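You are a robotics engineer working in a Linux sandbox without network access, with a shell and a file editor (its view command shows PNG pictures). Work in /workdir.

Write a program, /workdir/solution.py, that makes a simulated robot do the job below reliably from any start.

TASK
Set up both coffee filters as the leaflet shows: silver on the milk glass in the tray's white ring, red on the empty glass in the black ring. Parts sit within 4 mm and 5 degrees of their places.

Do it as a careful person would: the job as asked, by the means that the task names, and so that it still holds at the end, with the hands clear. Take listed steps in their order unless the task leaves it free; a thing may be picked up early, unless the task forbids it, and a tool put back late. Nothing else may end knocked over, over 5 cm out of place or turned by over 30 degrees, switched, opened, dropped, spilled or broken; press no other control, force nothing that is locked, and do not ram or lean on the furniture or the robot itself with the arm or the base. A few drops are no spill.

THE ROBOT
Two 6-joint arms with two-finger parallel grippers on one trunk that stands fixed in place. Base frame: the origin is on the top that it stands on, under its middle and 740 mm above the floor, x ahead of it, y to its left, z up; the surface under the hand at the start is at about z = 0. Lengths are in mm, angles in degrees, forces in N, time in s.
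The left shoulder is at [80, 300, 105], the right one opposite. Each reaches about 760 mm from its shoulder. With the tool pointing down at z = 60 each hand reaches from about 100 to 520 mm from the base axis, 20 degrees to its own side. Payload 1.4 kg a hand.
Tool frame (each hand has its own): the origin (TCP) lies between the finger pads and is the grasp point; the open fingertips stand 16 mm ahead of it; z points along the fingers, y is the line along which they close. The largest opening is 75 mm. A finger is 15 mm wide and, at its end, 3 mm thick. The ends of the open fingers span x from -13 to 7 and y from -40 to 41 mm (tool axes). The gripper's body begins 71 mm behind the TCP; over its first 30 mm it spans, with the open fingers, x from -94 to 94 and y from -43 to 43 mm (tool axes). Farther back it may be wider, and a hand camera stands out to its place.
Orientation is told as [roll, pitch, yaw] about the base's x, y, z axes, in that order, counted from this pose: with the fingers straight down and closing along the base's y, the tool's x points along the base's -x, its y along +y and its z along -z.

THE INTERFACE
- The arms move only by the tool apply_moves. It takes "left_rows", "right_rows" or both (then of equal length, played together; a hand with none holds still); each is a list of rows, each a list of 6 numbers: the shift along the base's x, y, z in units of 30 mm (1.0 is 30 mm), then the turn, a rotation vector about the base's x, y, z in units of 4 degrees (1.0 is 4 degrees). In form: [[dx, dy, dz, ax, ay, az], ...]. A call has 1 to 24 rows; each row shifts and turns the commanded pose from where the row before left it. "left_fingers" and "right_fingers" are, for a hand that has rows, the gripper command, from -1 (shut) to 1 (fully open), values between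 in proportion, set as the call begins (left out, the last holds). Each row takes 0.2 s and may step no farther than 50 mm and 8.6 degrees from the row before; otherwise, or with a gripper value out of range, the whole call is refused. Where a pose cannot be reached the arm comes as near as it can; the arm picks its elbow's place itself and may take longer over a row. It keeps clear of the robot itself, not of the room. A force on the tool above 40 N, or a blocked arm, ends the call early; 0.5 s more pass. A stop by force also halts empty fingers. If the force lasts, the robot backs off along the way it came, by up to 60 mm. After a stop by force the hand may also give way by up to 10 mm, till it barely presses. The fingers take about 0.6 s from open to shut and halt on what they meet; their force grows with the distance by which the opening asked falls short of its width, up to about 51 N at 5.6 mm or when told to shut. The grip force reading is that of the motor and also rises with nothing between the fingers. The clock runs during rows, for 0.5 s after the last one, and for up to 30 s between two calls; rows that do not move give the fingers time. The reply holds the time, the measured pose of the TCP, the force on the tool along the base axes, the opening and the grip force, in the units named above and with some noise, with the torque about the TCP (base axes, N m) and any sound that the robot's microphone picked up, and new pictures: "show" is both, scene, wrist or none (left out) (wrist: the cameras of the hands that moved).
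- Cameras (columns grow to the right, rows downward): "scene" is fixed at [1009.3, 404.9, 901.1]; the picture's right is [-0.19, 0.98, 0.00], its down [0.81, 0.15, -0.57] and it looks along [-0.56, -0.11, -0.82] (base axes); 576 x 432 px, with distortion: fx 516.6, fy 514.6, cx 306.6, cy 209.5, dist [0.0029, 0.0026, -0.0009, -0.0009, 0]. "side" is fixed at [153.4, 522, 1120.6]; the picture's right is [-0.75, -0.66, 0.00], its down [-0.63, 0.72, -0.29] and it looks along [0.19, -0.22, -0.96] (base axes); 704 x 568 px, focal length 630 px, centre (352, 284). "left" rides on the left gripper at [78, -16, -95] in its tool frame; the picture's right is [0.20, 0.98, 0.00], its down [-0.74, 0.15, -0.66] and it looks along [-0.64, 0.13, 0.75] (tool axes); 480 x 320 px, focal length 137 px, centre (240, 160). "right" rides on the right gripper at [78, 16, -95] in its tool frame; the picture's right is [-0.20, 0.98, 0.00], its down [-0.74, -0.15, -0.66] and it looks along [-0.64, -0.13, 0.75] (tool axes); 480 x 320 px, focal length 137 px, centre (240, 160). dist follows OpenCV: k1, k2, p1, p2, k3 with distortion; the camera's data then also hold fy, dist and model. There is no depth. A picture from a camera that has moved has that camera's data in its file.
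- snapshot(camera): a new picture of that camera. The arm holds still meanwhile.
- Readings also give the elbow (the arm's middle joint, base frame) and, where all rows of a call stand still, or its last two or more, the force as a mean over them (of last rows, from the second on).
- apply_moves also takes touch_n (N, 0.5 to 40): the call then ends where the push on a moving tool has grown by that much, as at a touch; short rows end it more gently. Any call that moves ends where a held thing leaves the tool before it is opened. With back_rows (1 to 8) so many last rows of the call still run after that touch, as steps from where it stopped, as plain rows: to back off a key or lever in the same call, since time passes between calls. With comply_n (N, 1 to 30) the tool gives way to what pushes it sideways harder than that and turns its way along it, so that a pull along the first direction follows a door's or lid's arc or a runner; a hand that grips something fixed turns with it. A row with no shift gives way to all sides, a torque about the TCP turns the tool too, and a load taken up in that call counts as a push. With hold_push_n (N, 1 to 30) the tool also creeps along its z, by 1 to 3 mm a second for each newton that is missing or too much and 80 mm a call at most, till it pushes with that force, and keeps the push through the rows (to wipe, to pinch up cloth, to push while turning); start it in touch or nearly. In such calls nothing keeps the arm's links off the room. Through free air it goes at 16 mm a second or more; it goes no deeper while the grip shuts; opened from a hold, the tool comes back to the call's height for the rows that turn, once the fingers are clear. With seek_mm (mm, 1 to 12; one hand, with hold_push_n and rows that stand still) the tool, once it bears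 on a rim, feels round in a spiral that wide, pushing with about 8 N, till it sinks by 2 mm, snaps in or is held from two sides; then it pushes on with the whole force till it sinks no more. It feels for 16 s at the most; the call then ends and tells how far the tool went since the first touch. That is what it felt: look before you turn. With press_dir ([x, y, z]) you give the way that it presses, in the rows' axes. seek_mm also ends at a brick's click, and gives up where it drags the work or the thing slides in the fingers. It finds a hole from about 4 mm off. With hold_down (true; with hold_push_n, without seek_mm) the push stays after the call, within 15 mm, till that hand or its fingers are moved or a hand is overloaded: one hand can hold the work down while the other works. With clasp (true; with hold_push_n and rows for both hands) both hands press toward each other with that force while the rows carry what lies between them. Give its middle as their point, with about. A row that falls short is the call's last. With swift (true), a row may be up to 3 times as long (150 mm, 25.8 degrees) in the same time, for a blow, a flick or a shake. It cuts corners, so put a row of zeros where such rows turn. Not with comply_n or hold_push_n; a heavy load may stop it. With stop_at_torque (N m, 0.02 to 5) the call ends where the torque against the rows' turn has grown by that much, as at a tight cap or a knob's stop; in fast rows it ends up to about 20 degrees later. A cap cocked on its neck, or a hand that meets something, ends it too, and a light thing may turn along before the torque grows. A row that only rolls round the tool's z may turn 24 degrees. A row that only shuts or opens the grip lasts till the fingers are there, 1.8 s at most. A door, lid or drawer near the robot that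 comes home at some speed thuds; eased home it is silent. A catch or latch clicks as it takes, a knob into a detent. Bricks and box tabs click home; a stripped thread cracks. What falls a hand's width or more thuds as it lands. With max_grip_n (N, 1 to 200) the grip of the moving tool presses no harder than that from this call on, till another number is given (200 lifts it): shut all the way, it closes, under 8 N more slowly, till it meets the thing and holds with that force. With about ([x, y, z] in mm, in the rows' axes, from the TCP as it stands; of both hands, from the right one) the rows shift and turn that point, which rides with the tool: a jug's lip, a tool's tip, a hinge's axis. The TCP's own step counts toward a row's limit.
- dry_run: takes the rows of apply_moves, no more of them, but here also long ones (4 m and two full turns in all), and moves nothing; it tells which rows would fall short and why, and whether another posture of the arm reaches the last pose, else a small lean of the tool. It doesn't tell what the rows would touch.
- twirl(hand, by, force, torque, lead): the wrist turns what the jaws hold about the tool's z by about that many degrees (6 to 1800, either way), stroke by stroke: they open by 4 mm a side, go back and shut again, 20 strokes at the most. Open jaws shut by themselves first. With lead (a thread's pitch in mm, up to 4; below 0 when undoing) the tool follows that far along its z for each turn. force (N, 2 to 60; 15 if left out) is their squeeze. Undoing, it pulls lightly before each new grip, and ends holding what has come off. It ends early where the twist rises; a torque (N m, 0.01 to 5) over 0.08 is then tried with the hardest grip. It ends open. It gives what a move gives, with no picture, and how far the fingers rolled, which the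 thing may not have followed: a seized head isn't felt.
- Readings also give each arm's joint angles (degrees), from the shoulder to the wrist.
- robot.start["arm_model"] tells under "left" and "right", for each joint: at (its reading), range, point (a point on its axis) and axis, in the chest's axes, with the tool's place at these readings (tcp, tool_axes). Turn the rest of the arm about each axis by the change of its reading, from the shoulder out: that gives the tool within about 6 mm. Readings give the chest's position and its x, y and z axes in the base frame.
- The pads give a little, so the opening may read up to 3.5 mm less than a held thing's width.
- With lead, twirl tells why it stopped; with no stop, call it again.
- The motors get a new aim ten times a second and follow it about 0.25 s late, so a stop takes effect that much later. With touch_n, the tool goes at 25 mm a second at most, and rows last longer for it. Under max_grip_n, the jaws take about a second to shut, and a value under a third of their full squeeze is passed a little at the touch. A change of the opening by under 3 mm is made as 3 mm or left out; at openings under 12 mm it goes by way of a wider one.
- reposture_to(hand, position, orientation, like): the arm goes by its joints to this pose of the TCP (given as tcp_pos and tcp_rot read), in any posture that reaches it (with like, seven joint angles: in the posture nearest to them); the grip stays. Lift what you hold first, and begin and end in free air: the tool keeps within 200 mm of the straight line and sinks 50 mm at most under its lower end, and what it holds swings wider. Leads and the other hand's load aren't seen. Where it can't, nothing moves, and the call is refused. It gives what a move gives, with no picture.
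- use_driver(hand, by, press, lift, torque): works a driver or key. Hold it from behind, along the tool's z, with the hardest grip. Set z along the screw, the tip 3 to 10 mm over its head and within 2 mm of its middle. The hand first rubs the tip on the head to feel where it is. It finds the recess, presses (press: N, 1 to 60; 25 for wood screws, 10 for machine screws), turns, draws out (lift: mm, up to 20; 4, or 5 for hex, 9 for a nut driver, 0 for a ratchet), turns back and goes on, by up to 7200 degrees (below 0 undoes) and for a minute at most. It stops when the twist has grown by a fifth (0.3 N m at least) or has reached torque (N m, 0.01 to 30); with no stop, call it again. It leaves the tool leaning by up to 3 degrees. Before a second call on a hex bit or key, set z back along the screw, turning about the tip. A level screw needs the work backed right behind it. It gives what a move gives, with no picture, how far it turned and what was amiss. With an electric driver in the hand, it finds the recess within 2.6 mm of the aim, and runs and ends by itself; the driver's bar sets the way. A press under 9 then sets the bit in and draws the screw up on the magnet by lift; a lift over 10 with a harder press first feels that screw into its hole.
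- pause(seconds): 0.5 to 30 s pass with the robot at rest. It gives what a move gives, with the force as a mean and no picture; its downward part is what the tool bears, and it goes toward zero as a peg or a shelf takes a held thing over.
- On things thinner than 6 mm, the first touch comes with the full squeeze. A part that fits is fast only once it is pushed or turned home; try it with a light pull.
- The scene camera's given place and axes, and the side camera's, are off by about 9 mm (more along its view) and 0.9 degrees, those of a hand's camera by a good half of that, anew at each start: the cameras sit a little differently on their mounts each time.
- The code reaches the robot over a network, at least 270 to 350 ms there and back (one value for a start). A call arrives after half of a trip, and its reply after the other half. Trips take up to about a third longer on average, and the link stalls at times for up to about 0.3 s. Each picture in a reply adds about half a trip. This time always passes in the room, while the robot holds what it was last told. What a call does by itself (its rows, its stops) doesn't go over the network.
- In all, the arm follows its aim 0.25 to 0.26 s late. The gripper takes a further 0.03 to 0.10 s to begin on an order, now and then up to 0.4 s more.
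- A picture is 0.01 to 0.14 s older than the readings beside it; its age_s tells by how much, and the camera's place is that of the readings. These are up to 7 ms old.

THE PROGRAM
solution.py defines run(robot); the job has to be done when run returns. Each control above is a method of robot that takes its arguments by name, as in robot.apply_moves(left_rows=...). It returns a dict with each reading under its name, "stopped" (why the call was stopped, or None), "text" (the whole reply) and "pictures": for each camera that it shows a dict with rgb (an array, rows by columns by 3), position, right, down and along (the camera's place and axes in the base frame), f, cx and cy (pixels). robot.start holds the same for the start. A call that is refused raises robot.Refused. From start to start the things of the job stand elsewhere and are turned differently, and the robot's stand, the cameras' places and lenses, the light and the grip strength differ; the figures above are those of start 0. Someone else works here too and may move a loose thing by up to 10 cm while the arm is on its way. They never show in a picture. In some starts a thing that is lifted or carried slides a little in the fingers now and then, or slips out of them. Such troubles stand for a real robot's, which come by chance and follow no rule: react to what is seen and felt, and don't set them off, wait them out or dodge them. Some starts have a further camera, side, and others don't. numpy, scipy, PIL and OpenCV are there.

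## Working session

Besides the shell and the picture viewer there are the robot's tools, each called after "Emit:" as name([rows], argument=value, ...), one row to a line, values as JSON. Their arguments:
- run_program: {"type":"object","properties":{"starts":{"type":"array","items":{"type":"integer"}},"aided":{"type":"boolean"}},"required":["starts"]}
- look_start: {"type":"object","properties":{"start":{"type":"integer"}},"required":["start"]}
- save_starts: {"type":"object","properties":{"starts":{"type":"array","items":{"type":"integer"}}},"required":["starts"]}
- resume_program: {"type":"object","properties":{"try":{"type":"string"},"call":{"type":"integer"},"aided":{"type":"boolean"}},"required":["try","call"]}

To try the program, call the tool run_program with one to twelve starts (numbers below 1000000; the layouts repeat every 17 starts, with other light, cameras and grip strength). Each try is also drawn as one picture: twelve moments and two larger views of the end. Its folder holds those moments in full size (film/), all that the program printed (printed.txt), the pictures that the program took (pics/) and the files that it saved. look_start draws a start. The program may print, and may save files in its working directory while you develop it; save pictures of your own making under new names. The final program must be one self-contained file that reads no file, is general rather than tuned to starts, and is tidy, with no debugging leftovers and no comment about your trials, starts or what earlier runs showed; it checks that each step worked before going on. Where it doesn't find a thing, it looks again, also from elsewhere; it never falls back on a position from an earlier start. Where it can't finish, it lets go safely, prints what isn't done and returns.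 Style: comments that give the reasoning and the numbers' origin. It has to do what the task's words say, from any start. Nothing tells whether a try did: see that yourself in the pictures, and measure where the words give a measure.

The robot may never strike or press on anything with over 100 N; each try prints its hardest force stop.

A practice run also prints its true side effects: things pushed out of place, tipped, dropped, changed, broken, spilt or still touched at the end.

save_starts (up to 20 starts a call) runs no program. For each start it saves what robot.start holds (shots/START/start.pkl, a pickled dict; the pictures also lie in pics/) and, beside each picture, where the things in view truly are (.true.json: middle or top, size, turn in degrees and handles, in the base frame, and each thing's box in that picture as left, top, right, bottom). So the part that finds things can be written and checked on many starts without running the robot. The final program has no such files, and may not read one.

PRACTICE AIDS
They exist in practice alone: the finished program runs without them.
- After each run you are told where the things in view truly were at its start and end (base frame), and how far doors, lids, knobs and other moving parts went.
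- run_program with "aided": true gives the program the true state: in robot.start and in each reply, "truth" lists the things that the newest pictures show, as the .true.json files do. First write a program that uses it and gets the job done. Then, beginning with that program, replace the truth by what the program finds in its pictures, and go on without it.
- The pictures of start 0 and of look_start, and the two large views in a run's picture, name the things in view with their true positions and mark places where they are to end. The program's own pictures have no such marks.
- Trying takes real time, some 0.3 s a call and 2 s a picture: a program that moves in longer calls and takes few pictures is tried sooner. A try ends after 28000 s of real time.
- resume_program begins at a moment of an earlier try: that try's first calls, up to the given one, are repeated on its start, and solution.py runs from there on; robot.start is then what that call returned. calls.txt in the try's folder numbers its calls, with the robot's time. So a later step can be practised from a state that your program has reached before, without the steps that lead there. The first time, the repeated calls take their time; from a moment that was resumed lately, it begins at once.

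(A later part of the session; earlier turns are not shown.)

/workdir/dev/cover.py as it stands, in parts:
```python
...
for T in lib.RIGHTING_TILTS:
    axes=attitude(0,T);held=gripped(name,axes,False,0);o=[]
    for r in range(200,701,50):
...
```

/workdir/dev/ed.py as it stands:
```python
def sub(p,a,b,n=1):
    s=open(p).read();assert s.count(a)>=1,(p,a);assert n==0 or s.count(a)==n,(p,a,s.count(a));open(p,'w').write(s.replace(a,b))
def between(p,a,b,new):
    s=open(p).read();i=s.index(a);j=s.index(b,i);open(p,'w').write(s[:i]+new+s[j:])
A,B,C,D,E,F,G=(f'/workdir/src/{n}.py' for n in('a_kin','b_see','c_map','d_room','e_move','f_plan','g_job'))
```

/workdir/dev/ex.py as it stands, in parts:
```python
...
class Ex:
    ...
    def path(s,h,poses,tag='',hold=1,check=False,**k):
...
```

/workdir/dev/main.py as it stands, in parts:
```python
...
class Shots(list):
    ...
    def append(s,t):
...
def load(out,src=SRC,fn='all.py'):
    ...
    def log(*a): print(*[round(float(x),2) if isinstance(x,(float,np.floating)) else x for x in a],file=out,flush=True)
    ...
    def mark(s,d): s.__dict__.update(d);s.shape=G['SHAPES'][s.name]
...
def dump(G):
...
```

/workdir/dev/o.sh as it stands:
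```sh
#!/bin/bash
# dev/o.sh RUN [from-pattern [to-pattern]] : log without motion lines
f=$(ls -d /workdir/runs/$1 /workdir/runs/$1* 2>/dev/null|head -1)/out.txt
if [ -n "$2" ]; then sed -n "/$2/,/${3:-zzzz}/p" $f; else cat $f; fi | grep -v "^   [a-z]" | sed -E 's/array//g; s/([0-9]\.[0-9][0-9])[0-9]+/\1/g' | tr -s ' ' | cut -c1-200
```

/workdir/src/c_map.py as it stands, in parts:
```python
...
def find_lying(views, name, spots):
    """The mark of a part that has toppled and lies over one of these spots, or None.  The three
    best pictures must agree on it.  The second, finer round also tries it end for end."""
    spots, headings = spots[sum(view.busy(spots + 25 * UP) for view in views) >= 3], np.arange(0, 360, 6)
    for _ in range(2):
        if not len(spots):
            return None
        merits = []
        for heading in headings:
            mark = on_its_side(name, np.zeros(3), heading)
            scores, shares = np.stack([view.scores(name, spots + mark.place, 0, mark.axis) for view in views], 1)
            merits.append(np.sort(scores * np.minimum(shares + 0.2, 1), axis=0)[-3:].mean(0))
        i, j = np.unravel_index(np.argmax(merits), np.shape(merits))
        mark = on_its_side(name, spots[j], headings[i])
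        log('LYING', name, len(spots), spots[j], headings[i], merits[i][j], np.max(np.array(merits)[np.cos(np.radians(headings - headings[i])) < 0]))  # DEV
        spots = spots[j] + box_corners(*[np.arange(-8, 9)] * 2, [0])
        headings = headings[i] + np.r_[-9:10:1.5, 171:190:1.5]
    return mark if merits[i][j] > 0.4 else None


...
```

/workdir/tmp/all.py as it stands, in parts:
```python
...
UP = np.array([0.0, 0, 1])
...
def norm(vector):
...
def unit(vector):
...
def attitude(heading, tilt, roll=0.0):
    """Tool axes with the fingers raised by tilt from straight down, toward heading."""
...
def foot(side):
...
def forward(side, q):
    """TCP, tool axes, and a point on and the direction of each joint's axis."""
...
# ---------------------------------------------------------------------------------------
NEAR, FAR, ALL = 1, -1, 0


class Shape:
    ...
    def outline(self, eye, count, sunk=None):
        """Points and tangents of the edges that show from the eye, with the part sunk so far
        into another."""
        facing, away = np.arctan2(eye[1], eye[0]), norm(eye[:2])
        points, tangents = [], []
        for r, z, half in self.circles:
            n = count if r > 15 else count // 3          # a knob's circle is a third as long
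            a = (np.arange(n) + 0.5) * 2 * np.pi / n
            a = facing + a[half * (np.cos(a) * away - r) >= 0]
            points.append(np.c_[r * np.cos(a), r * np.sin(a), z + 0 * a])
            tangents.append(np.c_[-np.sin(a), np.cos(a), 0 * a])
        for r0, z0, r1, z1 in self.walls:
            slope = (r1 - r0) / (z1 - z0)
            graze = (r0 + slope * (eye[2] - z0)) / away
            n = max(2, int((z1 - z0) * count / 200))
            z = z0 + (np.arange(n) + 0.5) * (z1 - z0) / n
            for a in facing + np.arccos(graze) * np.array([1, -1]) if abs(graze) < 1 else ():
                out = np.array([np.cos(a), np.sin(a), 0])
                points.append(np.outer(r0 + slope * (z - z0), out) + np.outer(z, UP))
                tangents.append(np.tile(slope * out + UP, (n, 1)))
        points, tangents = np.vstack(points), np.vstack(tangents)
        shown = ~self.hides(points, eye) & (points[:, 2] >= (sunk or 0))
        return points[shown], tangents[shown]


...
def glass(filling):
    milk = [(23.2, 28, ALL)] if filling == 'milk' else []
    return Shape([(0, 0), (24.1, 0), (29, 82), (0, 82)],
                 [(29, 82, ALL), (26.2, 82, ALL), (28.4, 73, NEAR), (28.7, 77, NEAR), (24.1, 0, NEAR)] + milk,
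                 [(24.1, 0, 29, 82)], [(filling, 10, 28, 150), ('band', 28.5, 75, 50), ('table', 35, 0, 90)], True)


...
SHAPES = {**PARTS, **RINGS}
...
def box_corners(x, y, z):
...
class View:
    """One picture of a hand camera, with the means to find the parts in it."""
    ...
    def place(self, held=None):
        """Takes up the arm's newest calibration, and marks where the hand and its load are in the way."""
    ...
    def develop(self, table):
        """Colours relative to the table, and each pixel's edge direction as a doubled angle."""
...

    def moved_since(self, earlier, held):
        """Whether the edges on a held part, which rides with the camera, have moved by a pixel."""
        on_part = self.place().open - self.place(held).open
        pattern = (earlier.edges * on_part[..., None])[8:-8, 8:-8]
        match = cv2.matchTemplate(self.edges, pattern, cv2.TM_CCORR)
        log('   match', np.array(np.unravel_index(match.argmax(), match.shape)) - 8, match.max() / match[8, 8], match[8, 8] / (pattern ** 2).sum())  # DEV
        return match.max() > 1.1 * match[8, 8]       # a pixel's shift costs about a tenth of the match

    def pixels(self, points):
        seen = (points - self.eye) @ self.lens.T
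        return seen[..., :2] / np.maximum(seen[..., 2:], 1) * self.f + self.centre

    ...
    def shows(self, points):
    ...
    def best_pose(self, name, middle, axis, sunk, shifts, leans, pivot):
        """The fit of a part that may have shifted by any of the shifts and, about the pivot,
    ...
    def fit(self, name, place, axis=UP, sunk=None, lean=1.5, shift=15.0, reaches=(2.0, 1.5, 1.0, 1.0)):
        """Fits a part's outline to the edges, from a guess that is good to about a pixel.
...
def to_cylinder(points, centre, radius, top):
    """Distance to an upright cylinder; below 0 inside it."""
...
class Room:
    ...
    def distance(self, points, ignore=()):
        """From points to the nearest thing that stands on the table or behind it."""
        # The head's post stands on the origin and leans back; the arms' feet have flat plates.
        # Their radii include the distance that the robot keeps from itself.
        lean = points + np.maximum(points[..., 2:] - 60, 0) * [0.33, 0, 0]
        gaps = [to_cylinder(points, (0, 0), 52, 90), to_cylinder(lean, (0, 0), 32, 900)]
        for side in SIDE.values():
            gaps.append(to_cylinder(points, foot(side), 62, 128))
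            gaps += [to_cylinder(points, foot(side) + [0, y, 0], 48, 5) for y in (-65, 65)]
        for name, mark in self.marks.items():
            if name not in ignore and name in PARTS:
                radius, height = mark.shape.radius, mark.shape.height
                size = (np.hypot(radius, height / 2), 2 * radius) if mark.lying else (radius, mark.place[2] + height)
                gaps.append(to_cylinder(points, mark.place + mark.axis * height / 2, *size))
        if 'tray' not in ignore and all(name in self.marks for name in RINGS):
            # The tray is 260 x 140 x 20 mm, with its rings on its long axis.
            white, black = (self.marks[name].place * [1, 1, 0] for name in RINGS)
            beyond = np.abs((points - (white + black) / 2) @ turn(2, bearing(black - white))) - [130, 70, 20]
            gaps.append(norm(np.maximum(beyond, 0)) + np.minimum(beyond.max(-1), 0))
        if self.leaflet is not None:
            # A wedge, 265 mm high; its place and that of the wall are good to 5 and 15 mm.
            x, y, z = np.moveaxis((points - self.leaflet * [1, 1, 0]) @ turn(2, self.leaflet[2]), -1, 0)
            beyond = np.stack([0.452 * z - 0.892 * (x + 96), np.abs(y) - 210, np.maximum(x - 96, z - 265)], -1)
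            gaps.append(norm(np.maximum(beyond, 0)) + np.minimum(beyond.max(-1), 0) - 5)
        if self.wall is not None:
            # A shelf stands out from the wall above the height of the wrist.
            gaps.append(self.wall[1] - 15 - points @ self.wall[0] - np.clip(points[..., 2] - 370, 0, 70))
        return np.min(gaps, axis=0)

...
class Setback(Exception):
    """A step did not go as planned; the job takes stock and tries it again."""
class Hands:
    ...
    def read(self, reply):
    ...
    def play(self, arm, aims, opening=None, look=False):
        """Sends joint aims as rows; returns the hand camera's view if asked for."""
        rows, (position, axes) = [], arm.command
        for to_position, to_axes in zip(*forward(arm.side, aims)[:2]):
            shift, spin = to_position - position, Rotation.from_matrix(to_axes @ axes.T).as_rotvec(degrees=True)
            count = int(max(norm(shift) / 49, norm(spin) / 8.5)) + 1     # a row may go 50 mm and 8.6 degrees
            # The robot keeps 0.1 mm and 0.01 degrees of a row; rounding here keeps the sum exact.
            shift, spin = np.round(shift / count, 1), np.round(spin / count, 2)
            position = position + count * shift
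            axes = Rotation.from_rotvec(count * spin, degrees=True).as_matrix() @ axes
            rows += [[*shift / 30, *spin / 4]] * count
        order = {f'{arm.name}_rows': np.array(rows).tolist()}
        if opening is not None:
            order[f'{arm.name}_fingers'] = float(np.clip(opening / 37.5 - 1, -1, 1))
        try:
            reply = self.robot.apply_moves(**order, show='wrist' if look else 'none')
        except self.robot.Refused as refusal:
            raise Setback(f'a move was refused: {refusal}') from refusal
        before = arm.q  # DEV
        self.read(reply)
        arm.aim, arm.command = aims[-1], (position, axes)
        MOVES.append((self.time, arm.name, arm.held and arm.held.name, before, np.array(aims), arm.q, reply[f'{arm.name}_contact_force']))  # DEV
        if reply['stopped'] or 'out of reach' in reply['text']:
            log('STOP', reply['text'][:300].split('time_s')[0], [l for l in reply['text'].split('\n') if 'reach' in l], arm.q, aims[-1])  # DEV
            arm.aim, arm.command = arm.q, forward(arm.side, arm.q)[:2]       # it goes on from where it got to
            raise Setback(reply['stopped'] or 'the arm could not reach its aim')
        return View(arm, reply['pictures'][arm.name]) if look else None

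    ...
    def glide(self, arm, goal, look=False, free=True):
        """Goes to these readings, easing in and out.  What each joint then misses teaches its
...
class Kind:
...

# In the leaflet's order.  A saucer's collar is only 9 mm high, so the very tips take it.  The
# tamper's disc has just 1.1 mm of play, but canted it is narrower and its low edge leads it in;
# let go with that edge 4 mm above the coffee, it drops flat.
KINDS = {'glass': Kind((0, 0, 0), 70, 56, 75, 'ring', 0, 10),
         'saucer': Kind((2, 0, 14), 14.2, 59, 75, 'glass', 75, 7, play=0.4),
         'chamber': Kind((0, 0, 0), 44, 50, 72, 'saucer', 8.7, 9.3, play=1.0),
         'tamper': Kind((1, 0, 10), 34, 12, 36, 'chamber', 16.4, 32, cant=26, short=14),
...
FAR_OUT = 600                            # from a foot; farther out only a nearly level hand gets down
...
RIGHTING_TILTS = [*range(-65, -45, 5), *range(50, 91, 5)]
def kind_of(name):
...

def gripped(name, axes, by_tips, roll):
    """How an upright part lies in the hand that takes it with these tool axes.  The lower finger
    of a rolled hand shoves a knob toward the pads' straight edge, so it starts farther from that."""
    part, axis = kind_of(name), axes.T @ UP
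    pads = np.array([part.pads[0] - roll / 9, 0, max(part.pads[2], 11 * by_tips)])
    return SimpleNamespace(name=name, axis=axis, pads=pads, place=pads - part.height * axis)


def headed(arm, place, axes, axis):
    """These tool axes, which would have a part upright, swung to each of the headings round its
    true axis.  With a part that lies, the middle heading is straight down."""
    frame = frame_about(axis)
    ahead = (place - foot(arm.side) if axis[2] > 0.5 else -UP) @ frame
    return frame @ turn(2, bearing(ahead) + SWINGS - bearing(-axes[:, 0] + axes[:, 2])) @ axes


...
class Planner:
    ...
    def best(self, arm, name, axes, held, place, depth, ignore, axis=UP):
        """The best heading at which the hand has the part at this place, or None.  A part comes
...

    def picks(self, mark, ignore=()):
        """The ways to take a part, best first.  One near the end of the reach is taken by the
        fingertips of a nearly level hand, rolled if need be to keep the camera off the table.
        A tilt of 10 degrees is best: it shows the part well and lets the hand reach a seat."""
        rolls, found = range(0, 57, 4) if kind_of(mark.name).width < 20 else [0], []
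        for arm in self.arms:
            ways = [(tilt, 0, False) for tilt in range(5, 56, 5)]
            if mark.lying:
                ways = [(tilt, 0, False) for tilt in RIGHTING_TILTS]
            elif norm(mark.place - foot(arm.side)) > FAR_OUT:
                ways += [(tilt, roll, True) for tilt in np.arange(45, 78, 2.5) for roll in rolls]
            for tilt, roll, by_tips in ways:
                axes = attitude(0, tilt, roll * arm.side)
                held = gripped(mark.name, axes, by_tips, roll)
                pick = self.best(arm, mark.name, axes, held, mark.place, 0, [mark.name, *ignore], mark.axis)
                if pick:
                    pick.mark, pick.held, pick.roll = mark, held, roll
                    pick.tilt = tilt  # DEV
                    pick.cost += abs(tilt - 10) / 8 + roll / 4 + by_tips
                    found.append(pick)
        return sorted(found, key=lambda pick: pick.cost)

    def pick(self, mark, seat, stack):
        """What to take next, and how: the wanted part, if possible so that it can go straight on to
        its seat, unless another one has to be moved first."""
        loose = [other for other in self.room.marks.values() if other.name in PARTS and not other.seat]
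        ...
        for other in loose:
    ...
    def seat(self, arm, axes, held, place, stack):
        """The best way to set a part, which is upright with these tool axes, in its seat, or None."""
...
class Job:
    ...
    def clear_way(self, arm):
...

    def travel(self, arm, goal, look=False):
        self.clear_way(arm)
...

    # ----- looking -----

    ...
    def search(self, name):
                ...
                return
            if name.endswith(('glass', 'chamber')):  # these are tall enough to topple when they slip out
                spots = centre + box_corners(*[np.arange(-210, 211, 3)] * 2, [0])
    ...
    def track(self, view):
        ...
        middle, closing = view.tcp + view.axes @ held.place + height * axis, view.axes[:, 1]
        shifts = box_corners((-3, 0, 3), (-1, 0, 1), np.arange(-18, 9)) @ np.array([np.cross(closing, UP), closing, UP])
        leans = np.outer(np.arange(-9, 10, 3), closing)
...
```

```bash
cd /workdir && python3 - <<'E'
import sys;sys.path.insert(0,'dev')
from ed import *
sub(E,'''            arm.aim, arm.command = arm.q, forward(arm.side, arm.q)[:2]       # it goes on from where it got to
''','''            # The robot's aim now lies somewhere near the hand.  Sending the hand to where it already
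            # is moves nothing, but makes that aim known again.
            arm.aim, arm.command = arm.q, forward(arm.side, arm.q)[:2]
            position, turns, joints = (reply[f'{arm.name}_{key}'] for key in ('tcp_pos', 'tcp_rot', 'joint angles'))
            with suppress(self.robot.Refused):
                self.robot.reposture_to(hand=arm.name, position=position, orientation=turns, like=joints)
''')
sub(D,'''        # The head's post stands on the origin and leans back; the arms' feet have flat plates.
        # Their radii include the distance that the robot keeps from itself.
''','''        # The head's post stands on the origin and leans back; each arm's foot has two flat plates and
        # bears the shoulder.  The sizes include the distance that the robot keeps from itself.
''')
sub(D,"            gaps.append(to_cylinder(points, foot(side), 62, 128))\n","            gaps += [to_cylinder(points, foot(side), 62, 128), to_cylinder(points, foot(side), 35, 180)]\n")
between(G,"    def travel(self, arm, goal, look=False):","    # ----- looking",'''    def follow_route(self, arm, goal, look=False):
        for _ in range(3):           # each try draws other poses to pass through
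            route = self.room.route(arm, goal, self.chance)
            if route is not None:
                break
        else:
            raise Setback(f'the {arm.name} arm has no clear way')
        log('   route', arm.name, len(route))  # DEV
        for q in route[:-1]:
            self.hands.glide(arm, q)
        return self.hands.glide(arm, goal, look)

    def travel(self, arm, goal, look=False):
        self.clear_way(arm)
        return self.follow_route(arm, goal, look)

    def park(self, arm):
        self.hands.play(arm, [arm.aim], SHUT)
        self.follow_route(arm, self.room.parking[arm])

''')
sub(B,"NEAR, FAR, ALL = 1, -1, 0\n","# Which half of a circle shows.  An end of a glass shows whole from its own side, else by its near half.\nNEAR, FAR, ALL, END = 1, -1, 0, None\n")
sub(B,'''            a = (np.arange(n) + 0.5) * 2 * np.pi / n
''','''            a = (np.arange(n) + 0.5) * 2 * np.pi / n
            if half is END:
                half = ALL if (eye[2] - z) * (z - self.middle) > 0 else NEAR
''')
sub(B,"[(29, 82, ALL), (26.2, 82, ALL), (28.4, 73, NEAR), (28.7, 77, NEAR), (24.1, 0, NEAR)]","[(29, 82, END), (26.2, 82, END), (28.4, 73, NEAR), (28.7, 77, NEAR), (24.1, 0, END)]")
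E
python3 dev/lying.py 023_start3:0 023_start3:1 023_start3:2 023_start3:3 023_start7:0 023_start7:1 | grep -v cpu | grep -v "fit 0.[012]"; dev/o.sh 023_start7 STOOD LAYFAIL | head -12;  python3 dev/show.py 023_start7 | tail -3; cat dev/show.py | head -30
```

```text
LYING milk glass 6534 [ 344. -430.    0.] 330 0.47 0.27
LYING milk glass 289 [ 343. -432.    0.] 327.0 0.49 0.27
[0.51 0.67] fit 0.55 [-1.09  1.17  0.69] 232
[0.54 1.  ] fit 0.56 [-0.95  1.66  1.42] 268
[0.48 0.79] fit 0.49 [0.78 1.09 0.39] 271
[0.36 1.  ] fit 0.44 [-0.21  1.04 -0.79] 245
LYING milk glass 978 [ 236. -323.    0.] 150 0.2 0.18
LYING milk glass 289 [ 234. -324.    0.] 150.0 0.22 0.17
LYING milk glass 4179 [ 419. -212.    0.] 234 0.26 0.17
LYING milk glass 289 [ 418. -213.    0.] 234.0 0.27 0.15
LYING milk glass 4145 [401.  41.   0.] 312 0.17 0.13
LYING milk glass 289 [398.  40.   0.] 315.0 0.17 0.1
LYING empty glass 3724 [205. 638.   0.] 126 0.6 0.3
LYING empty glass 289 [205. 638.   0.] 126.0 0.6 0.26
[0.6 0.6] fit 0.69 [ 1.61  0.63 -0.57] 231
[0.6 1. ] fit 0.64 [ 1.   -0.55  0.5 ] 217
[0.61 1.  ] fit 0.66 [ 0.7   1.3  -0.62] 287
[0.59 1.  ] fit 0.58 [2.19 0.18 0.42] 255
LYING milk glass 6920 [ 321. -507.    0.] 210 0.42 0.3
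LYING milk glass 289 [ 321. -507.    0.] 213.0 0.5 0.3
[0.53 0.5 ] fit 0.65 [-1.24 -0.05  0.7 ] 124
[0.61 1.  ] fit 0.67 [-0.59  0.84  2.04] 172
[0.53 1.  ] fit 0.55 [-1.27 -0.22  0.9 ] 293
[0.32 0.92] fit 0.35 [-0.41  1.14  1.2 ] 241
STOOD empty glass [227.97 601.51 -0.28] 4
 locate silver chamber [321.41 431.47 -0.15] [ 1.24 -0.73 -0.3 ] 0.85 1.0 -> [ 0.35 -0.47 0.09]
 locate silver chamber [321.56 431.43 -0.34] None
LAYFAIL the silver chamber does not show between the fingers
STOOD milk glass [ 353.38 -481.8 -0. ] 4
cpu 93.97 MB 413
0:lo-egl 1:lo-egl 2:sh-egl 3:lo-egl 4:lo-egl 5:sh-egl 6:ta-egl 7:lo-sch 8:lo-sch 9:lo-mgl 10:lo-mgl 11:sh-mgl 12:lo-mgl 13:lo-mgl 14:sh-mgl 15:ta-mgl
"""python3 dev/show.py RUN i j k | a:b   -> tmp/m.png with crops of the logged shots"""
import sys,pickle,glob,cv2,numpy as np
run=sorted(glob.glob(f'/workdir/runs/{sys.argv[1]}*'))[0];S=pickle.load(open(run+'/shots.pkl','rb'))
if len(sys.argv)==2: print(' '.join(f'{i}:{t[0][:2]}-{t[1].split()[0][0]}{t[1].split()[1][:2]}' for i,t in enumerate(S)));sys.exit()
I=[]
for a in sys.argv[2:]: I+=list(range(*map(int,a.split(':')))) if ':' in a else [int(a)]
ims=[];k=3 if len(I)<=9 else 2
for i in I:
    if i>=len(S):break
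    tag,n,rgb,mask,u=S[i]
    if rgb.ndim<3:rgb=cv2.imdecode(rgb,1);mask=np.unpackbits(mask).reshape(320,480)>0
    im=rgb[:,:,::-1].copy();im[~mask]=im[~mask]*.75+np.uint8([50,0,0])
    c=np.clip(np.median(u,0),[75,65],[405,255]).astype(int);o=c-[75,65]
    im=cv2.resize(im[o[1]:o[1]+130,o[0]:o[0]+150],None,fx=k,fy=k,interpolation=cv2.INTER_CUBIC)
    for a in (u-o+.5)*k-.5:cv2.circle(im,(int(a[0]*16),int(a[1]*16)),8,(0,255,255),-1,cv2.LINE_AA,shift=4)
    im=im[::-1,::-1].copy();cv2.putText(im,f'{i} {tag} {n}',(4,14),0,.45,(255,0,255),1,cv2.LINE_AA);ims.append(im)
cols=3 if k==3 else 5;ims+=[0*ims[0]]*(-len(ims)%cols);cv2.imwrite('/workdir/tmp/m.png',np.vstack([np.hstack(ims[i:i+cols]) for i in range(0,len(ims),cols)]))
```

```bash
cd /workdir && sed -i 's/return mark if merits\[i\]\[j\] > 0.4 else None/return mark if merits[i][j] > 0.37 else None     # about midway between a glass (0.5) and clutter (0.25)/' src/c_map.py; awk '/STOOD empty/{f=1} f{print} /LAYFAIL/{exit}' runs/023_start7/out.txt | cut -c1-130 | tr -s ' ' | tail -8; python3 dev/show.py 023_start7 3:9
```

```text
 glide left 12 miss [ 0.06 -0.14 0.19 -0.06 -0.03 0.02] mm [ 0.22 -0.73 -0.02]
 glide left 12 miss [ 0.07 0.15 -0.07 0. 0.01 0.09] mm [ 0.62 0.16 -0.49]
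 glide left 13 miss [-0.01 0.14 -0.44 0.31 -0.03 -0.15] mm [0.3 0.54 1.38]
 glide left 13 miss [-0.06 0.12 -0.05 0.29 -0. -0.26] mm [-0.57 -0.2 -0.51]
 locate silver chamber [321.41 431.47 -0.15] [ 1.24 -0.73 -0.3 ] 0.85 1.0 -> [ 0.35 -0.47 0.09]
 glide left 5 miss [-0.15 -0.29 -0. 0.54 0.08 -0.21] mm [-1.56 -0.17 0.49]
 locate silver chamber [321.56 431.43 -0.34] None
LAYFAIL the silver chamber does not show between the fingers
```

View /workdir/tmp/m.png

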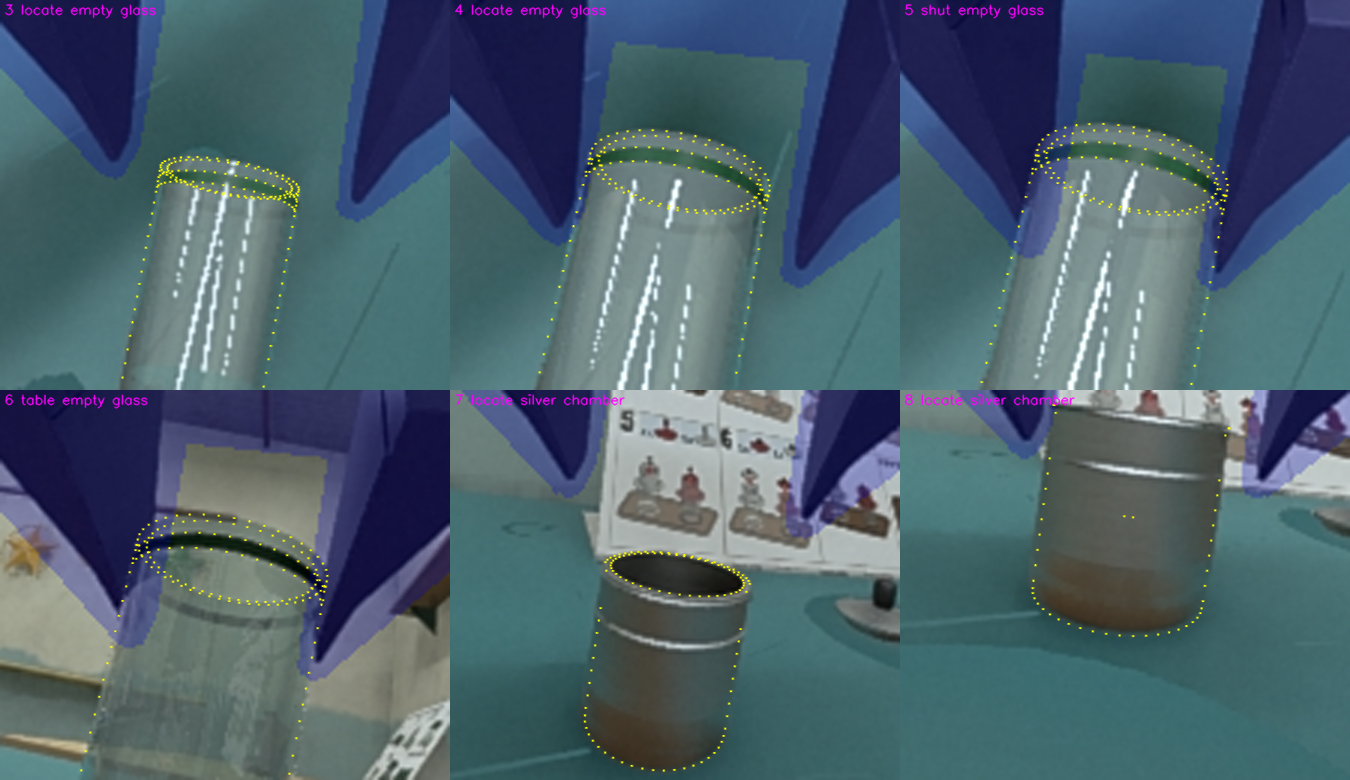

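```bash
cd /workdir && python3 - <<'E'
import sys;sys.path.insert(0,'dev')
from ed import *
sub(B,'''                half = ALL if (eye[2] - z) * (z - self.middle) > 0 else NEAR
''','''                half = ALL if (eye[2] - z) * (z - self.middle) > 0 else NEAR
            elif half == FAR and eye[2] < z:             # from below, a top edge shows by its near half
                half = NEAR
''')
sub(G,"if name.endswith(('glass', 'chamber')):  # these are tall enough to topple when they slip out","if name.endswith('glass'):               # the only part tall enough to topple if it slips out")
E
dev/o.sh 023_start1005 "CK red_chamber" "CK silver_tamper" | cut -c1-170 | head -40; python3 dev/show.py 023_start1005 | tr ' ' '\n' | grep -n "bl-" 
```

```text
CK red_chamber call 237
MOUNT red chamber 741.6 right tilt 35 0 gap 82.1 4.83 [-11.46 55.22 45.57 43. 90.59 -2.18]
 locate red chamber [ 635.07 -415.94 0.18] [ 3.04 -0.34 -2.08] 0.98 1.0 -> [ 0.39 0.51 -0.15]
 locate red chamber [ 635.12 -415.97 0.2 ] [ 2.02 -0.69 -0.7 ] 0.95 1.0 -> [ 0.36 -0.12 -0.01]
 lowered [-0.62 -0.13 -1.9 ]
 trimmed [ 0.18 -0.07 -1.82]
 shut 50.4
 held [-1.47 0.04 -1.39] bias [-0.53 -0.1 0.69] 0.97 0.66
 locate red saucer [ 401.33 -185.11 83.84] [ 0.53 -0.18 -0.47] 0.67 0.94 -> [ 0.09 -0.23 -0.02]
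 lowered [1.76 0.21 8.24]
SETBACK red chamber 803.1 the red chamber has not gone into the red saucer
STAGE red chamber [ 635.12 -415.97 0. ] 81.65 [-11.42 54.89 46.69 42.15 90.6 -2.17]
 lowered [ 2.02 -0.36 12.68]
SURE red saucer [ 401.86 -184.66 83.62] 3
MOUNT red chamber 870.1 right tilt 40 0 gap 81.24 5.28 [-11.4 49.93 57.44 31.39 90.6 -2.18]
MOVED red chamber [ 639.04 -416.58 0.25] [ 652.8 -364.71 0. ] 0.96 1.0
MOUNT red chamber 882.0 right tilt 40 0 gap 80.32 5.29 [-6.34 51.71 54.29 32.77 90.49 -2.16]
 locate red chamber [ 651.46 -365.85 0.09] [ 2.67 -1.34 -1.83] 0.98 1.0 -> [-0.01 -0.67 -0.18]
 locate red chamber [ 651.54 -365.96 0.14] [ 1.47 -0.51 -0.34] 0.82 1.0 -> [ 0.29 -0.22 0.03]
 lowered [ 0.23 -0.1 0.16]
 trimmed [ 0.23 -0.1 0.16]
 shut 50.6
 held [-0.03 0.13 0.39] bias [-0.2 -0.02 0.2 ] 0.95 0.67
 locate red saucer [ 401.88 -184.63 83.61] [ 0.41 0.24 -0.37] 0.82 1.0 -> [ 0.06 0.03 -0.01]
 lowered [0.17 0.4 0.82]
 lowered [0.14 0.29 1.39]
 inspect [-1.85 -0.86 0.17] [0.71 0.24] 0.95 1.0 127.15
 inspect [-1.06 -1.59 -0.31] [-0.34 0.09] 0.88 1.0 130.54
 inspect [-1.5 0.48 -0.43] [ 0. -0.53] 0.89 1.0 153.85
 inspect [-1.43 -1.69 -0.17] [-0.42 0.1 ] 0.85 1.0 147.67
PLACED red chamber base [-1.94 -1.09] high 0.91 lean 0.2 4 True
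RING [-0.66 -0.06] 
CK silver_tamper call 320
60:59:bl-rsa
```

```bash
cd /workdir && sed -n '/CK red_chamber/,/SURE red saucer/p' runs/023_start1005/out.txt | grep -E "match|shut|SETBACK"; python3 - <<'E'
import re,glob,numpy as np
from collections import defaultdict
D=defaultdict(list)
for f in sorted(glob.glob('runs/01[689]_*/out.txt')+glob.glob('runs/023*/out.txt')):
    L=open(f).read().split('\n');name=None
    for i,l in enumerate(L):
        m=re.match(r'MOUNT (\w+ \w+)',l)
        if m:name=m[1].split()[1]
        m=re.match(r'\s+match \[\s*(-?\d+)\s+(-?\d+)\] (\S+) (\S+)',l)
        if m and name:
            D[name].append((float(m[3]),float(m[4]),'track' in L[i+1],'-> [' in L[i+1] and 'track' in L[i+1],f.split('/')[1]))
for n,v in D.items():
    q=[x[1] for x in v if not x[2]];print(n,len(v),'unflagged self-match pct 0,2,5,25,50:',np.percentile(q,[0,2,5,25,50]).round(2),'flagged',[(x[0],x[1],int(x[3])) for x in v if x[2]][:14])
E
```

```text
  shut 50.4
   match [1 0] 1.03 0.59
   match [1 0] 1.03 0.46
   match [-8 -2] 1.02 0.45
SETBACK red chamber 803.1 the red chamber has not gone into the red saucer
   match [1 0] 1.03 0.62
   match [1 0] 1.04 0.59
lid 102 unflagged self-match pct 0,2,5,25,50: [0.29 0.33 0.35 0.56 0.74] flagged []
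glass 111 unflagged self-match pct 0,2,5,25,50: [0.24 0.35 0.41 0.59 0.64] flagged [(1.38, 0.44, 1), (1.67, 0.3, 1), (1.53, 0.39, 1)]
saucer 104 unflagged self-match pct 0,2,5,25,50: [0.55 0.56 0.58 0.67 0.73] flagged []
chamber 113 unflagged self-match pct 0,2,5,25,50: [0.45 0.52 0.56 0.67 0.71] flagged [(2.03, 0.39, 1), (1.35, 0.27, 1)]
tamper 105 unflagged self-match pct 0,2,5,25,50: [0.4  0.47 0.52 0.62 0.71] flagged []
```

```bash
cd /workdir && python3 - <<'E'
import glob,json,cv2,numpy as np,pickle
S=pickle.load(open('runs/023_start1005/shots.pkl','rb'))
ref=cv2.imdecode(S[57][2],1)[:,:,::-1];print([s[0] for s in S[55:62]])
fs=sorted(glob.glob('runs/023_start1005/pics/*.png'));i=int(np.argmin([np.abs(cv2.imread(f).astype(int)-ref).mean() if cv2.imread(f).shape==ref.shape else 999 for f in fs]))
ims=[]
for f in fs[i:i+8]:
    im=cv2.resize(cv2.imread(f)[::-1,::-1][100:260,160:320],None,fx=2,fy=2,interpolation=cv2.INTER_CUBIC);cv2.putText(im,f[-13:-4],(4,14),0,.5,(255,0,255));ims.append(im)
cv2.imwrite('tmp/m.png',np.vstack([np.hstack(ims[:4]),np.hstack(ims[4:])]))
E
```

```text
['locate', 'shut', 'locate', 'entry', 'blocked', 'table', 'locate']
```

View /workdir/tmp/m.png

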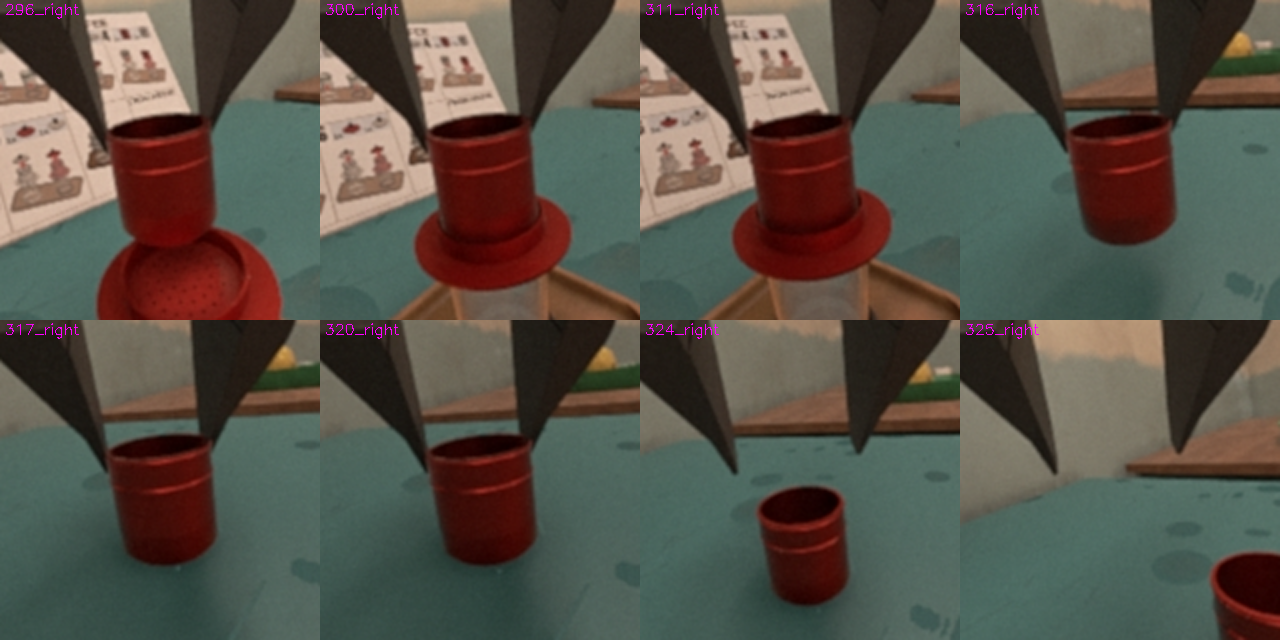

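```bash
cd /workdir && cat > dev/slide.py <<'E'
import sys,pickle,glob
sys.path.insert(0,'/workdir/dev')
import lib
from lib import *
sys.modules['sol']=lib;lib.log=lambda *a:0
def mk(s,w):
    v=View.__new__(View)
    if not isinstance(w,dict):
        o=w[1];w=dict(eye=o.eye,lens=o.lens,tcp=o.tcp,axes=o.axes,f=o.f,centre=o.centre,width=o.width,table=o.arm.table,place=w[3],axis=w[4])
    v.__dict__.update({k:w[k] for k in('f','centre','width')});v.rgb=cv2.imdecode(s[2],1) if s[2].ndim<3 else s[2];v.q=v.slack=0
    v.arm=SimpleNamespace(camera=lambda *a:(w['eye'],w['lens']),tool=lambda *a:(w['tcp'],w['axes']))
    return v.place().develop(w['table']),w
def ratio(view,earlier,held,n):
    on=view.place().open-view.place(held).open
    pat=(earlier.edges*on[...,None])[n:-n,n:-n];m=cv2.matchTemplate(view.edges,pat,cv2.TM_CCORR)
    return m.max()/m[n,n]
R=[]
for d in sorted(sum([glob.glob(f'/workdir/runs/{p}*') for p in sys.argv[1:]],[])):
    try:S=pickle.load(open(d+'/shots.pkl','rb'));V=pickle.load(open(d+'/views.pkl','rb'))
    except Exception:continue
    held=None
    for i,(s,w) in enumerate(zip(S,V)):
        if s[0]=='shut':
            v0,w=mk(s,w);held=SimpleNamespace(name=s[1],place=(w['place']-v0.tcp)@v0.axes,axis=w['axis']@v0.axes)
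            if abs(v0.axes[2,1])>.1:held=None
        elif held and s[0] in('locate','entry','table','down','track'):
            v,w=mk(s,w)
            if abs(v.width-v0.width)>3:held=None;continue
            h=SHAPES[held.name].middle;axis=v.axes@held.axis;mid=v.tcp+v.axes@held.place+h*axis;c=v.axes[:,1]
            shifts=box_corners((-3,0,3),(-1,0,1),np.arange(-18,9))@np.array([np.cross(c,UP),c,UP])
            r8,r24=ratio(v,v0,held,8),ratio(v,v0,held,24)
            f=v.place().best_pose(held.name,mid,axis,0,shifts,np.outer(np.arange(-9,10,3),c),v.tcp);f0=v.fit(held.name,mid-h*axis,axis,0,lean=1,shift=.5)
            R.append((d.split('/')[-1],i,s[0],held.name,r8,r24,norm(np.cross(f.middle-mid,unit(mid-v.eye))),(f.middle-mid)[2],f.quality,f0.quality))
            if s[0] in('table','down'):held=None
pickle.dump(R,open('/workdir/tmp/slide.pkl','wb'));print(len(R))
for r in R:
    if r[2]!='down' and(r[4]>1.1 or r[5]>1.1 or r[6]>2.5):print(*[round(x,2) if isinstance(x,(float,np.floating)) else x for x in map(lambda x:float(x) if isinstance(x,np.floating) else x,r)])
E
python3 dev/slide.py 016 018 019 023
```

```text
480
016_start0 21 locate empty glass 1.0 1.0 4.3 -4.85 0.44 0.44
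016_start2 68 entry silver tamper 1.0 1.0 3.12 -3.62 0.85 0.83
016_start3 58 track red chamber 2.01 2.01 8.8 -12.63 0.93 0.31
016_start3 59 locate red chamber 1.18 1.19 8.13 -12.57 0.8 0.44
016_start3 60 entry red chamber 1.5 1.54 7.96 -11.63 0.82 0.36
016_start5 17 track empty glass 1.38 1.38 2.45 -0.01 0.87 0.77
016_start5 18 locate empty glass 1.37 1.37 2.46 0.01 0.87 0.72
016_start5 19 entry empty glass 1.31 1.31 2.79 3.19 0.89 0.73
016_start5 48 track silver chamber 1.35 1.63 9.16 -13.14 0.72 0.17
016_start5 49 locate silver chamber 1.2 1.45 8.88 -12.77 0.68 0.23
016_start5 50 entry silver chamber 1.69 2.15 8.74 -12.77 0.78 0.19
016_start5 70 entry silver tamper 1.0 1.0 3.33 -3.89 0.85 0.69
018_start10 27 locate silver saucer 1.0 1.0 2.67 -1.33 0.69 0.59
018_start13 24 entry silver saucer 1.0 1.0 2.82 1.08 0.73 0.63
018_start13 63 locate silver tamper 1.0 1.0 2.52 0.77 0.95 0.93
019_start18 3 locate milk glass 1.0 1.0 2.57 -5.42 0.65 0.62
019_start21 84 entry red tamper 1.03 1.03 2.79 2.32 0.83 0.81
019_start27 7 track milk glass 1.64 1.88 9.59 -14.0 0.77 0.29
019_start27 8 track milk glass 1.63 1.63 5.1 -10.28 0.63 0.14
019_start27 9 locate milk glass 1.45 1.45 5.39 -11.44 0.71 0.2
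019_start27 10 entry milk glass 1.48 1.48 5.37 -10.78 0.74 0.28
019_start8 3 table empty glass 1.0 1.0 3.84 -3.79 0.71 0.55
019_start8 7 table silver chamber 1.01 1.01 2.52 2.69 0.76 0.75
023_start1005 8 entry milk glass 1.0 1.0 3.83 -5.51 0.57 0.56
023_start1005 57 locate red chamber 1.03 1.32 12.59 -13.48 0.88 0.39
023_start1005 58 entry red chamber 1.01 1.32 12.56 -13.57 0.83 0.3
023_start1005 60 table red chamber 1.04 1.32 12.71 -14.18 0.97 0.72
023_start1005 74 locate silver tamper 1.0 1.0 2.8 -0.22 0.65 0.56
```

```bash
cd /workdir && python3 - <<'E'
import sys;sys.path.insert(0,'dev')
from ed import *
between(B,"    def moved_since(self, earlier, held):","    def pixels(self, points):",'''    def moved_since(self, earlier, held):
        """Whether the edges on a held part, which rides with the camera, have moved by a pixel or
        more.  24 pixels are some 20 mm, about the length by which the pads overlap a part."""
        on_part = self.place().open - self.place(held).open
        pattern = (earlier.edges * on_part[..., None])[24:-24, 24:-24]
        match = cv2.matchTemplate(self.edges, pattern, cv2.TM_CCORR)
        log('   match', np.array(np.unravel_index(match.argmax(), match.shape)) - 24, match.max() / match[24, 24])  # DEV
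        return match.max() > 1.1 * match[24, 24]     # a pixel's shift costs about a tenth of the match

''')
sub(G,"np.arange(-18, 9)) @ np.array([np.cross(closing","np.arange(-24, 9)) @ np.array([np.cross(closing")
sub(F,"'glass': Kind((0, 0, 0), 70,","'glass': Kind((-4, 0, -7), 70,")
sub(F,"'chamber': Kind((0, 0, 0), 44,","'chamber': Kind((-4, 0, -6), 44,")
sub(F,'''# In the leaflet's order.  A saucer's collar is only 9 mm high, so the very tips take it.  The
# tamper's disc has just 1.1 mm of play, but canted it is narrower and its low edge leads it in;
# let go with that edge 4 mm above the coffee, it drops flat.
''','''# In the leaflet's order.  The tall parts sit well inside the fingers; a saucer's collar is only 9 mm
# high, so the very tips take it.  The tamper's disc has just 1.1 mm of play, but canted it is
# narrower and its low edge leads it in; let go with that edge 4 mm above the coffee, it drops flat.
''')
between(F,"def gripped(name, axes, by_tips, roll):","def headed(",'''def grips(arm, mark):
    """The tilts, rolls and points between the pads with which an arm might take a part.  One near
    the end of the reach is taken by the fingertips of a nearly level hand, rolled if need be to
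    keep the camera off the table.  The lower finger of a rolled hand shoves a knob toward the pads'
    straight edge, so it starts farther from that."""
    part = kind_of(mark.name)
    if mark.lying:
        return [(tilt, 0, (0, 0, 0)) for tilt in RIGHTING_TILTS]
    ways = [(tilt, 0, part.pads) for tilt in range(5, 56, 5)]
    if norm(mark.place - foot(arm.side)) > FAR_OUT:
        ways += [(tilt, roll, (max(part.pads[0], 0) - roll / 9, 0, max(part.pads[2], 11)))
                 for tilt in np.arange(45, 78, 2.5) for roll in (range(0, 57, 4) if part.width < 20 else [0])]
    return ways


def gripped(name, axes, pads):
    """How an upright part lies in the hand that takes it with these tool axes."""
    axis, pads = axes.T @ UP, np.array(pads, float)
    return SimpleNamespace(name=name, axis=axis, pads=pads, place=pads - kind_of(name).height * axis)


''')
between(F,"    def picks(self, mark, ignore=()):","    def pick(self, mark",'''    def picks(self, mark, ignore=()):
        """The ways to take a part, best first.  A tilt of 10 degrees is best: it shows the part
        well and lets the hand reach a seat."""
        found = []
        for arm in self.arms:
            for tilt, roll, pads in grips(arm, mark):
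                axes = attitude(0, tilt, roll * arm.side)
                held = gripped(mark.name, axes, pads)
                pick = self.best(arm, mark.name, axes, held, mark.place, 0, [mark.name, *ignore], mark.axis)
                if pick:
                    pick.mark, pick.held, pick.roll = mark, held, roll
                    pick.tilt = tilt  # DEV
                    pick.cost += abs(tilt - 10) / 8 + roll / 4 + (pads != kind_of(mark.name).pads)
                    found.append(pick)
        return sorted(found, key=lambda pick: pick.cost)

''')
E
sed -i 's/held=gripped(name,axes,False,0)/held=gripped(name,axes,(0,0,0))/' dev/cover.py; cat dev/plan_all.py | head -40
```

```text
import sys;sys.path.insert(0,'/workdir/dev')
import main,time,pickle
G=main.load(sys.stdout,fn='/workdir/tmp/all.py');globals().update(G)
exec(open('/workdir/dev/lib.py').read().split('\n',4)[4])
import json
def world(s):
    T={}
    for c in ('scene','side','left','right'):
        try: j=json.load(open(f'/workdir/shots/{s}/pics/000_{c}.true.json'))['things']
        except Exception: continue
        for t in j: T.setdefault(t['name'],t)
    O=truth_places(T.values());room=Room();arms=[Arm(h) for h in SIDE]
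    for a in arms:a.errors=a.errors*0;room.parking[a]=view_pose(a,25,235,230,30,0);a.q=room.parking[a];a.width=8
    for n,p in O.items():room.marks[n]=Mark(n,p,level_of(n))
    if 'leaflet' in T:room.leaflet=np.r_[T['leaflet']['centre'][:2],T['leaflet']['yaw']+90]
    return room,arms
for s in range(17):
    room,arms=world(s);P=Planner(room);out=[]
    for n in PARTS:
        if n not in room.marks: out.append(n+'?');continue
        m=room.marks[n];r=min(norm(m.place-foot(a.side)) for a in arms);picks=[p for a in arms for p in P.picks(a,m,[n])]
        if not picks: out.append(f'{n} r{r:.0f} NONE');continue
        p=min(picks,key=lambda p:p.cost)
        if p.tilt>=45 or p.gap<8:out.append(f'{n} r{r:.0f} t{p.tilt:.0f} roll{p.roll} gap{p.gap:.0f}')
    print(s,' | '.join(out))
```

```bash
cd /workdir && ls . src dev tmp | head -150 && wc -l src/*.py && cat dev/plan_all.py
```

```text
.:
dev
pics
runs
shots
solution.py
src
start0
tmp

dev:
__pycache__
ba.py
ba2.py
base0.py
bias.py
build.py
check.py
coll0.py
cover.py
drift.py
drift2.py
e1.py
e2.py
e3.py
e4.py
e5.py
e6.py
e7.py
ed.py
ex.py
geo.py
kin.py
kin0.py
lib.py
lying.py
main.py
mont.py
o.sh
pics.py
plan_all.py
probe.py
rect.py
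replay.py
s1.py
show.py
slide.py
stub.sh
sum.sh
topple.py

src:
__pycache__
a_kin.py
b_see.py
c_map.py
d_room.py
e_move.py
f_plan.py
g_job.py

tmp:
a.py
all.py
b.py
c.py
cal0.pkl
cal1.pkl
cal2.pkl
cal3.pkl
cal4.pkl
cal5.pkl
cal6.pkl
cal7.pkl
cal8.pkl
e.py
final.py
h.py
lag.py
lag2.py
lag3.py
lag4.py
leaf.png
m.png
m0.png
m1.png
m2.png
mont.py
o1
o2
o_003_start14_left.png
o_003_start14_right.png
o_003_start6_left.png
o_003_start6_right.png
obs.pkl
old018.py
out.txt
ov.py
park.py
rings.py
safe_017.py
safe_019.py
safe_021.py
slide.pkl
src_012
src_013
src_017
src_019
src_021
t.py
topple_plan.txt
x0.pkl
z.py
   228 src/a_kin.py
   370 src/b_see.py
   171 src/c_map.py
   187 src/d_room.py
   110 src/e_move.py
   225 src/f_plan.py
   564 src/g_job.py
  1855 total
import sys;sys.path.insert(0,'/workdir/dev')
import main,time,pickle
G=main.load(sys.stdout,fn='/workdir/tmp/all.py');globals().update(G)
exec(open('/workdir/dev/lib.py').read().split('\n',4)[4])
import json
def world(s):
    T={}
    for c in ('scene','side','left','right'):
        try: j=json.load(open(f'/workdir/shots/{s}/pics/000_{c}.true.json'))['things']
        except Exception: continue
        for t in j: T.setdefault(t['name'],t)
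    O=truth_places(T.values());room=Room();arms=[Arm(h) for h in SIDE]
    for a in arms:a.errors=a.errors*0;room.parking[a]=view_pose(a,25,235,230,30,0);a.q=room.parking[a];a.width=8
    for n,p in O.items():room.marks[n]=Mark(n,p,level_of(n))
    if 'leaflet' in T:room.leaflet=np.r_[T['leaflet']['centre'][:2],T['leaflet']['yaw']+90]
    return room,arms
for s in range(17):
    room,arms=world(s);P=Planner(room);out=[]
    for n in PARTS:
        if n not in room.marks: out.append(n+'?');continue
        m=room.marks[n];r=min(norm(m.place-foot(a.side)) for a in arms);picks=[p for a in arms for p in P.picks(a,m,[n])]
        if not picks: out.append(f'{n} r{r:.0f} NONE');continue
        p=min(picks,key=lambda p:p.cost)
        if p.tilt>=45 or p.gap<8:out.append(f'{n} r{r:.0f} t{p.tilt:.0f} roll{p.roll} gap{p.gap:.0f}')
    print(s,' | '.join(out))
```

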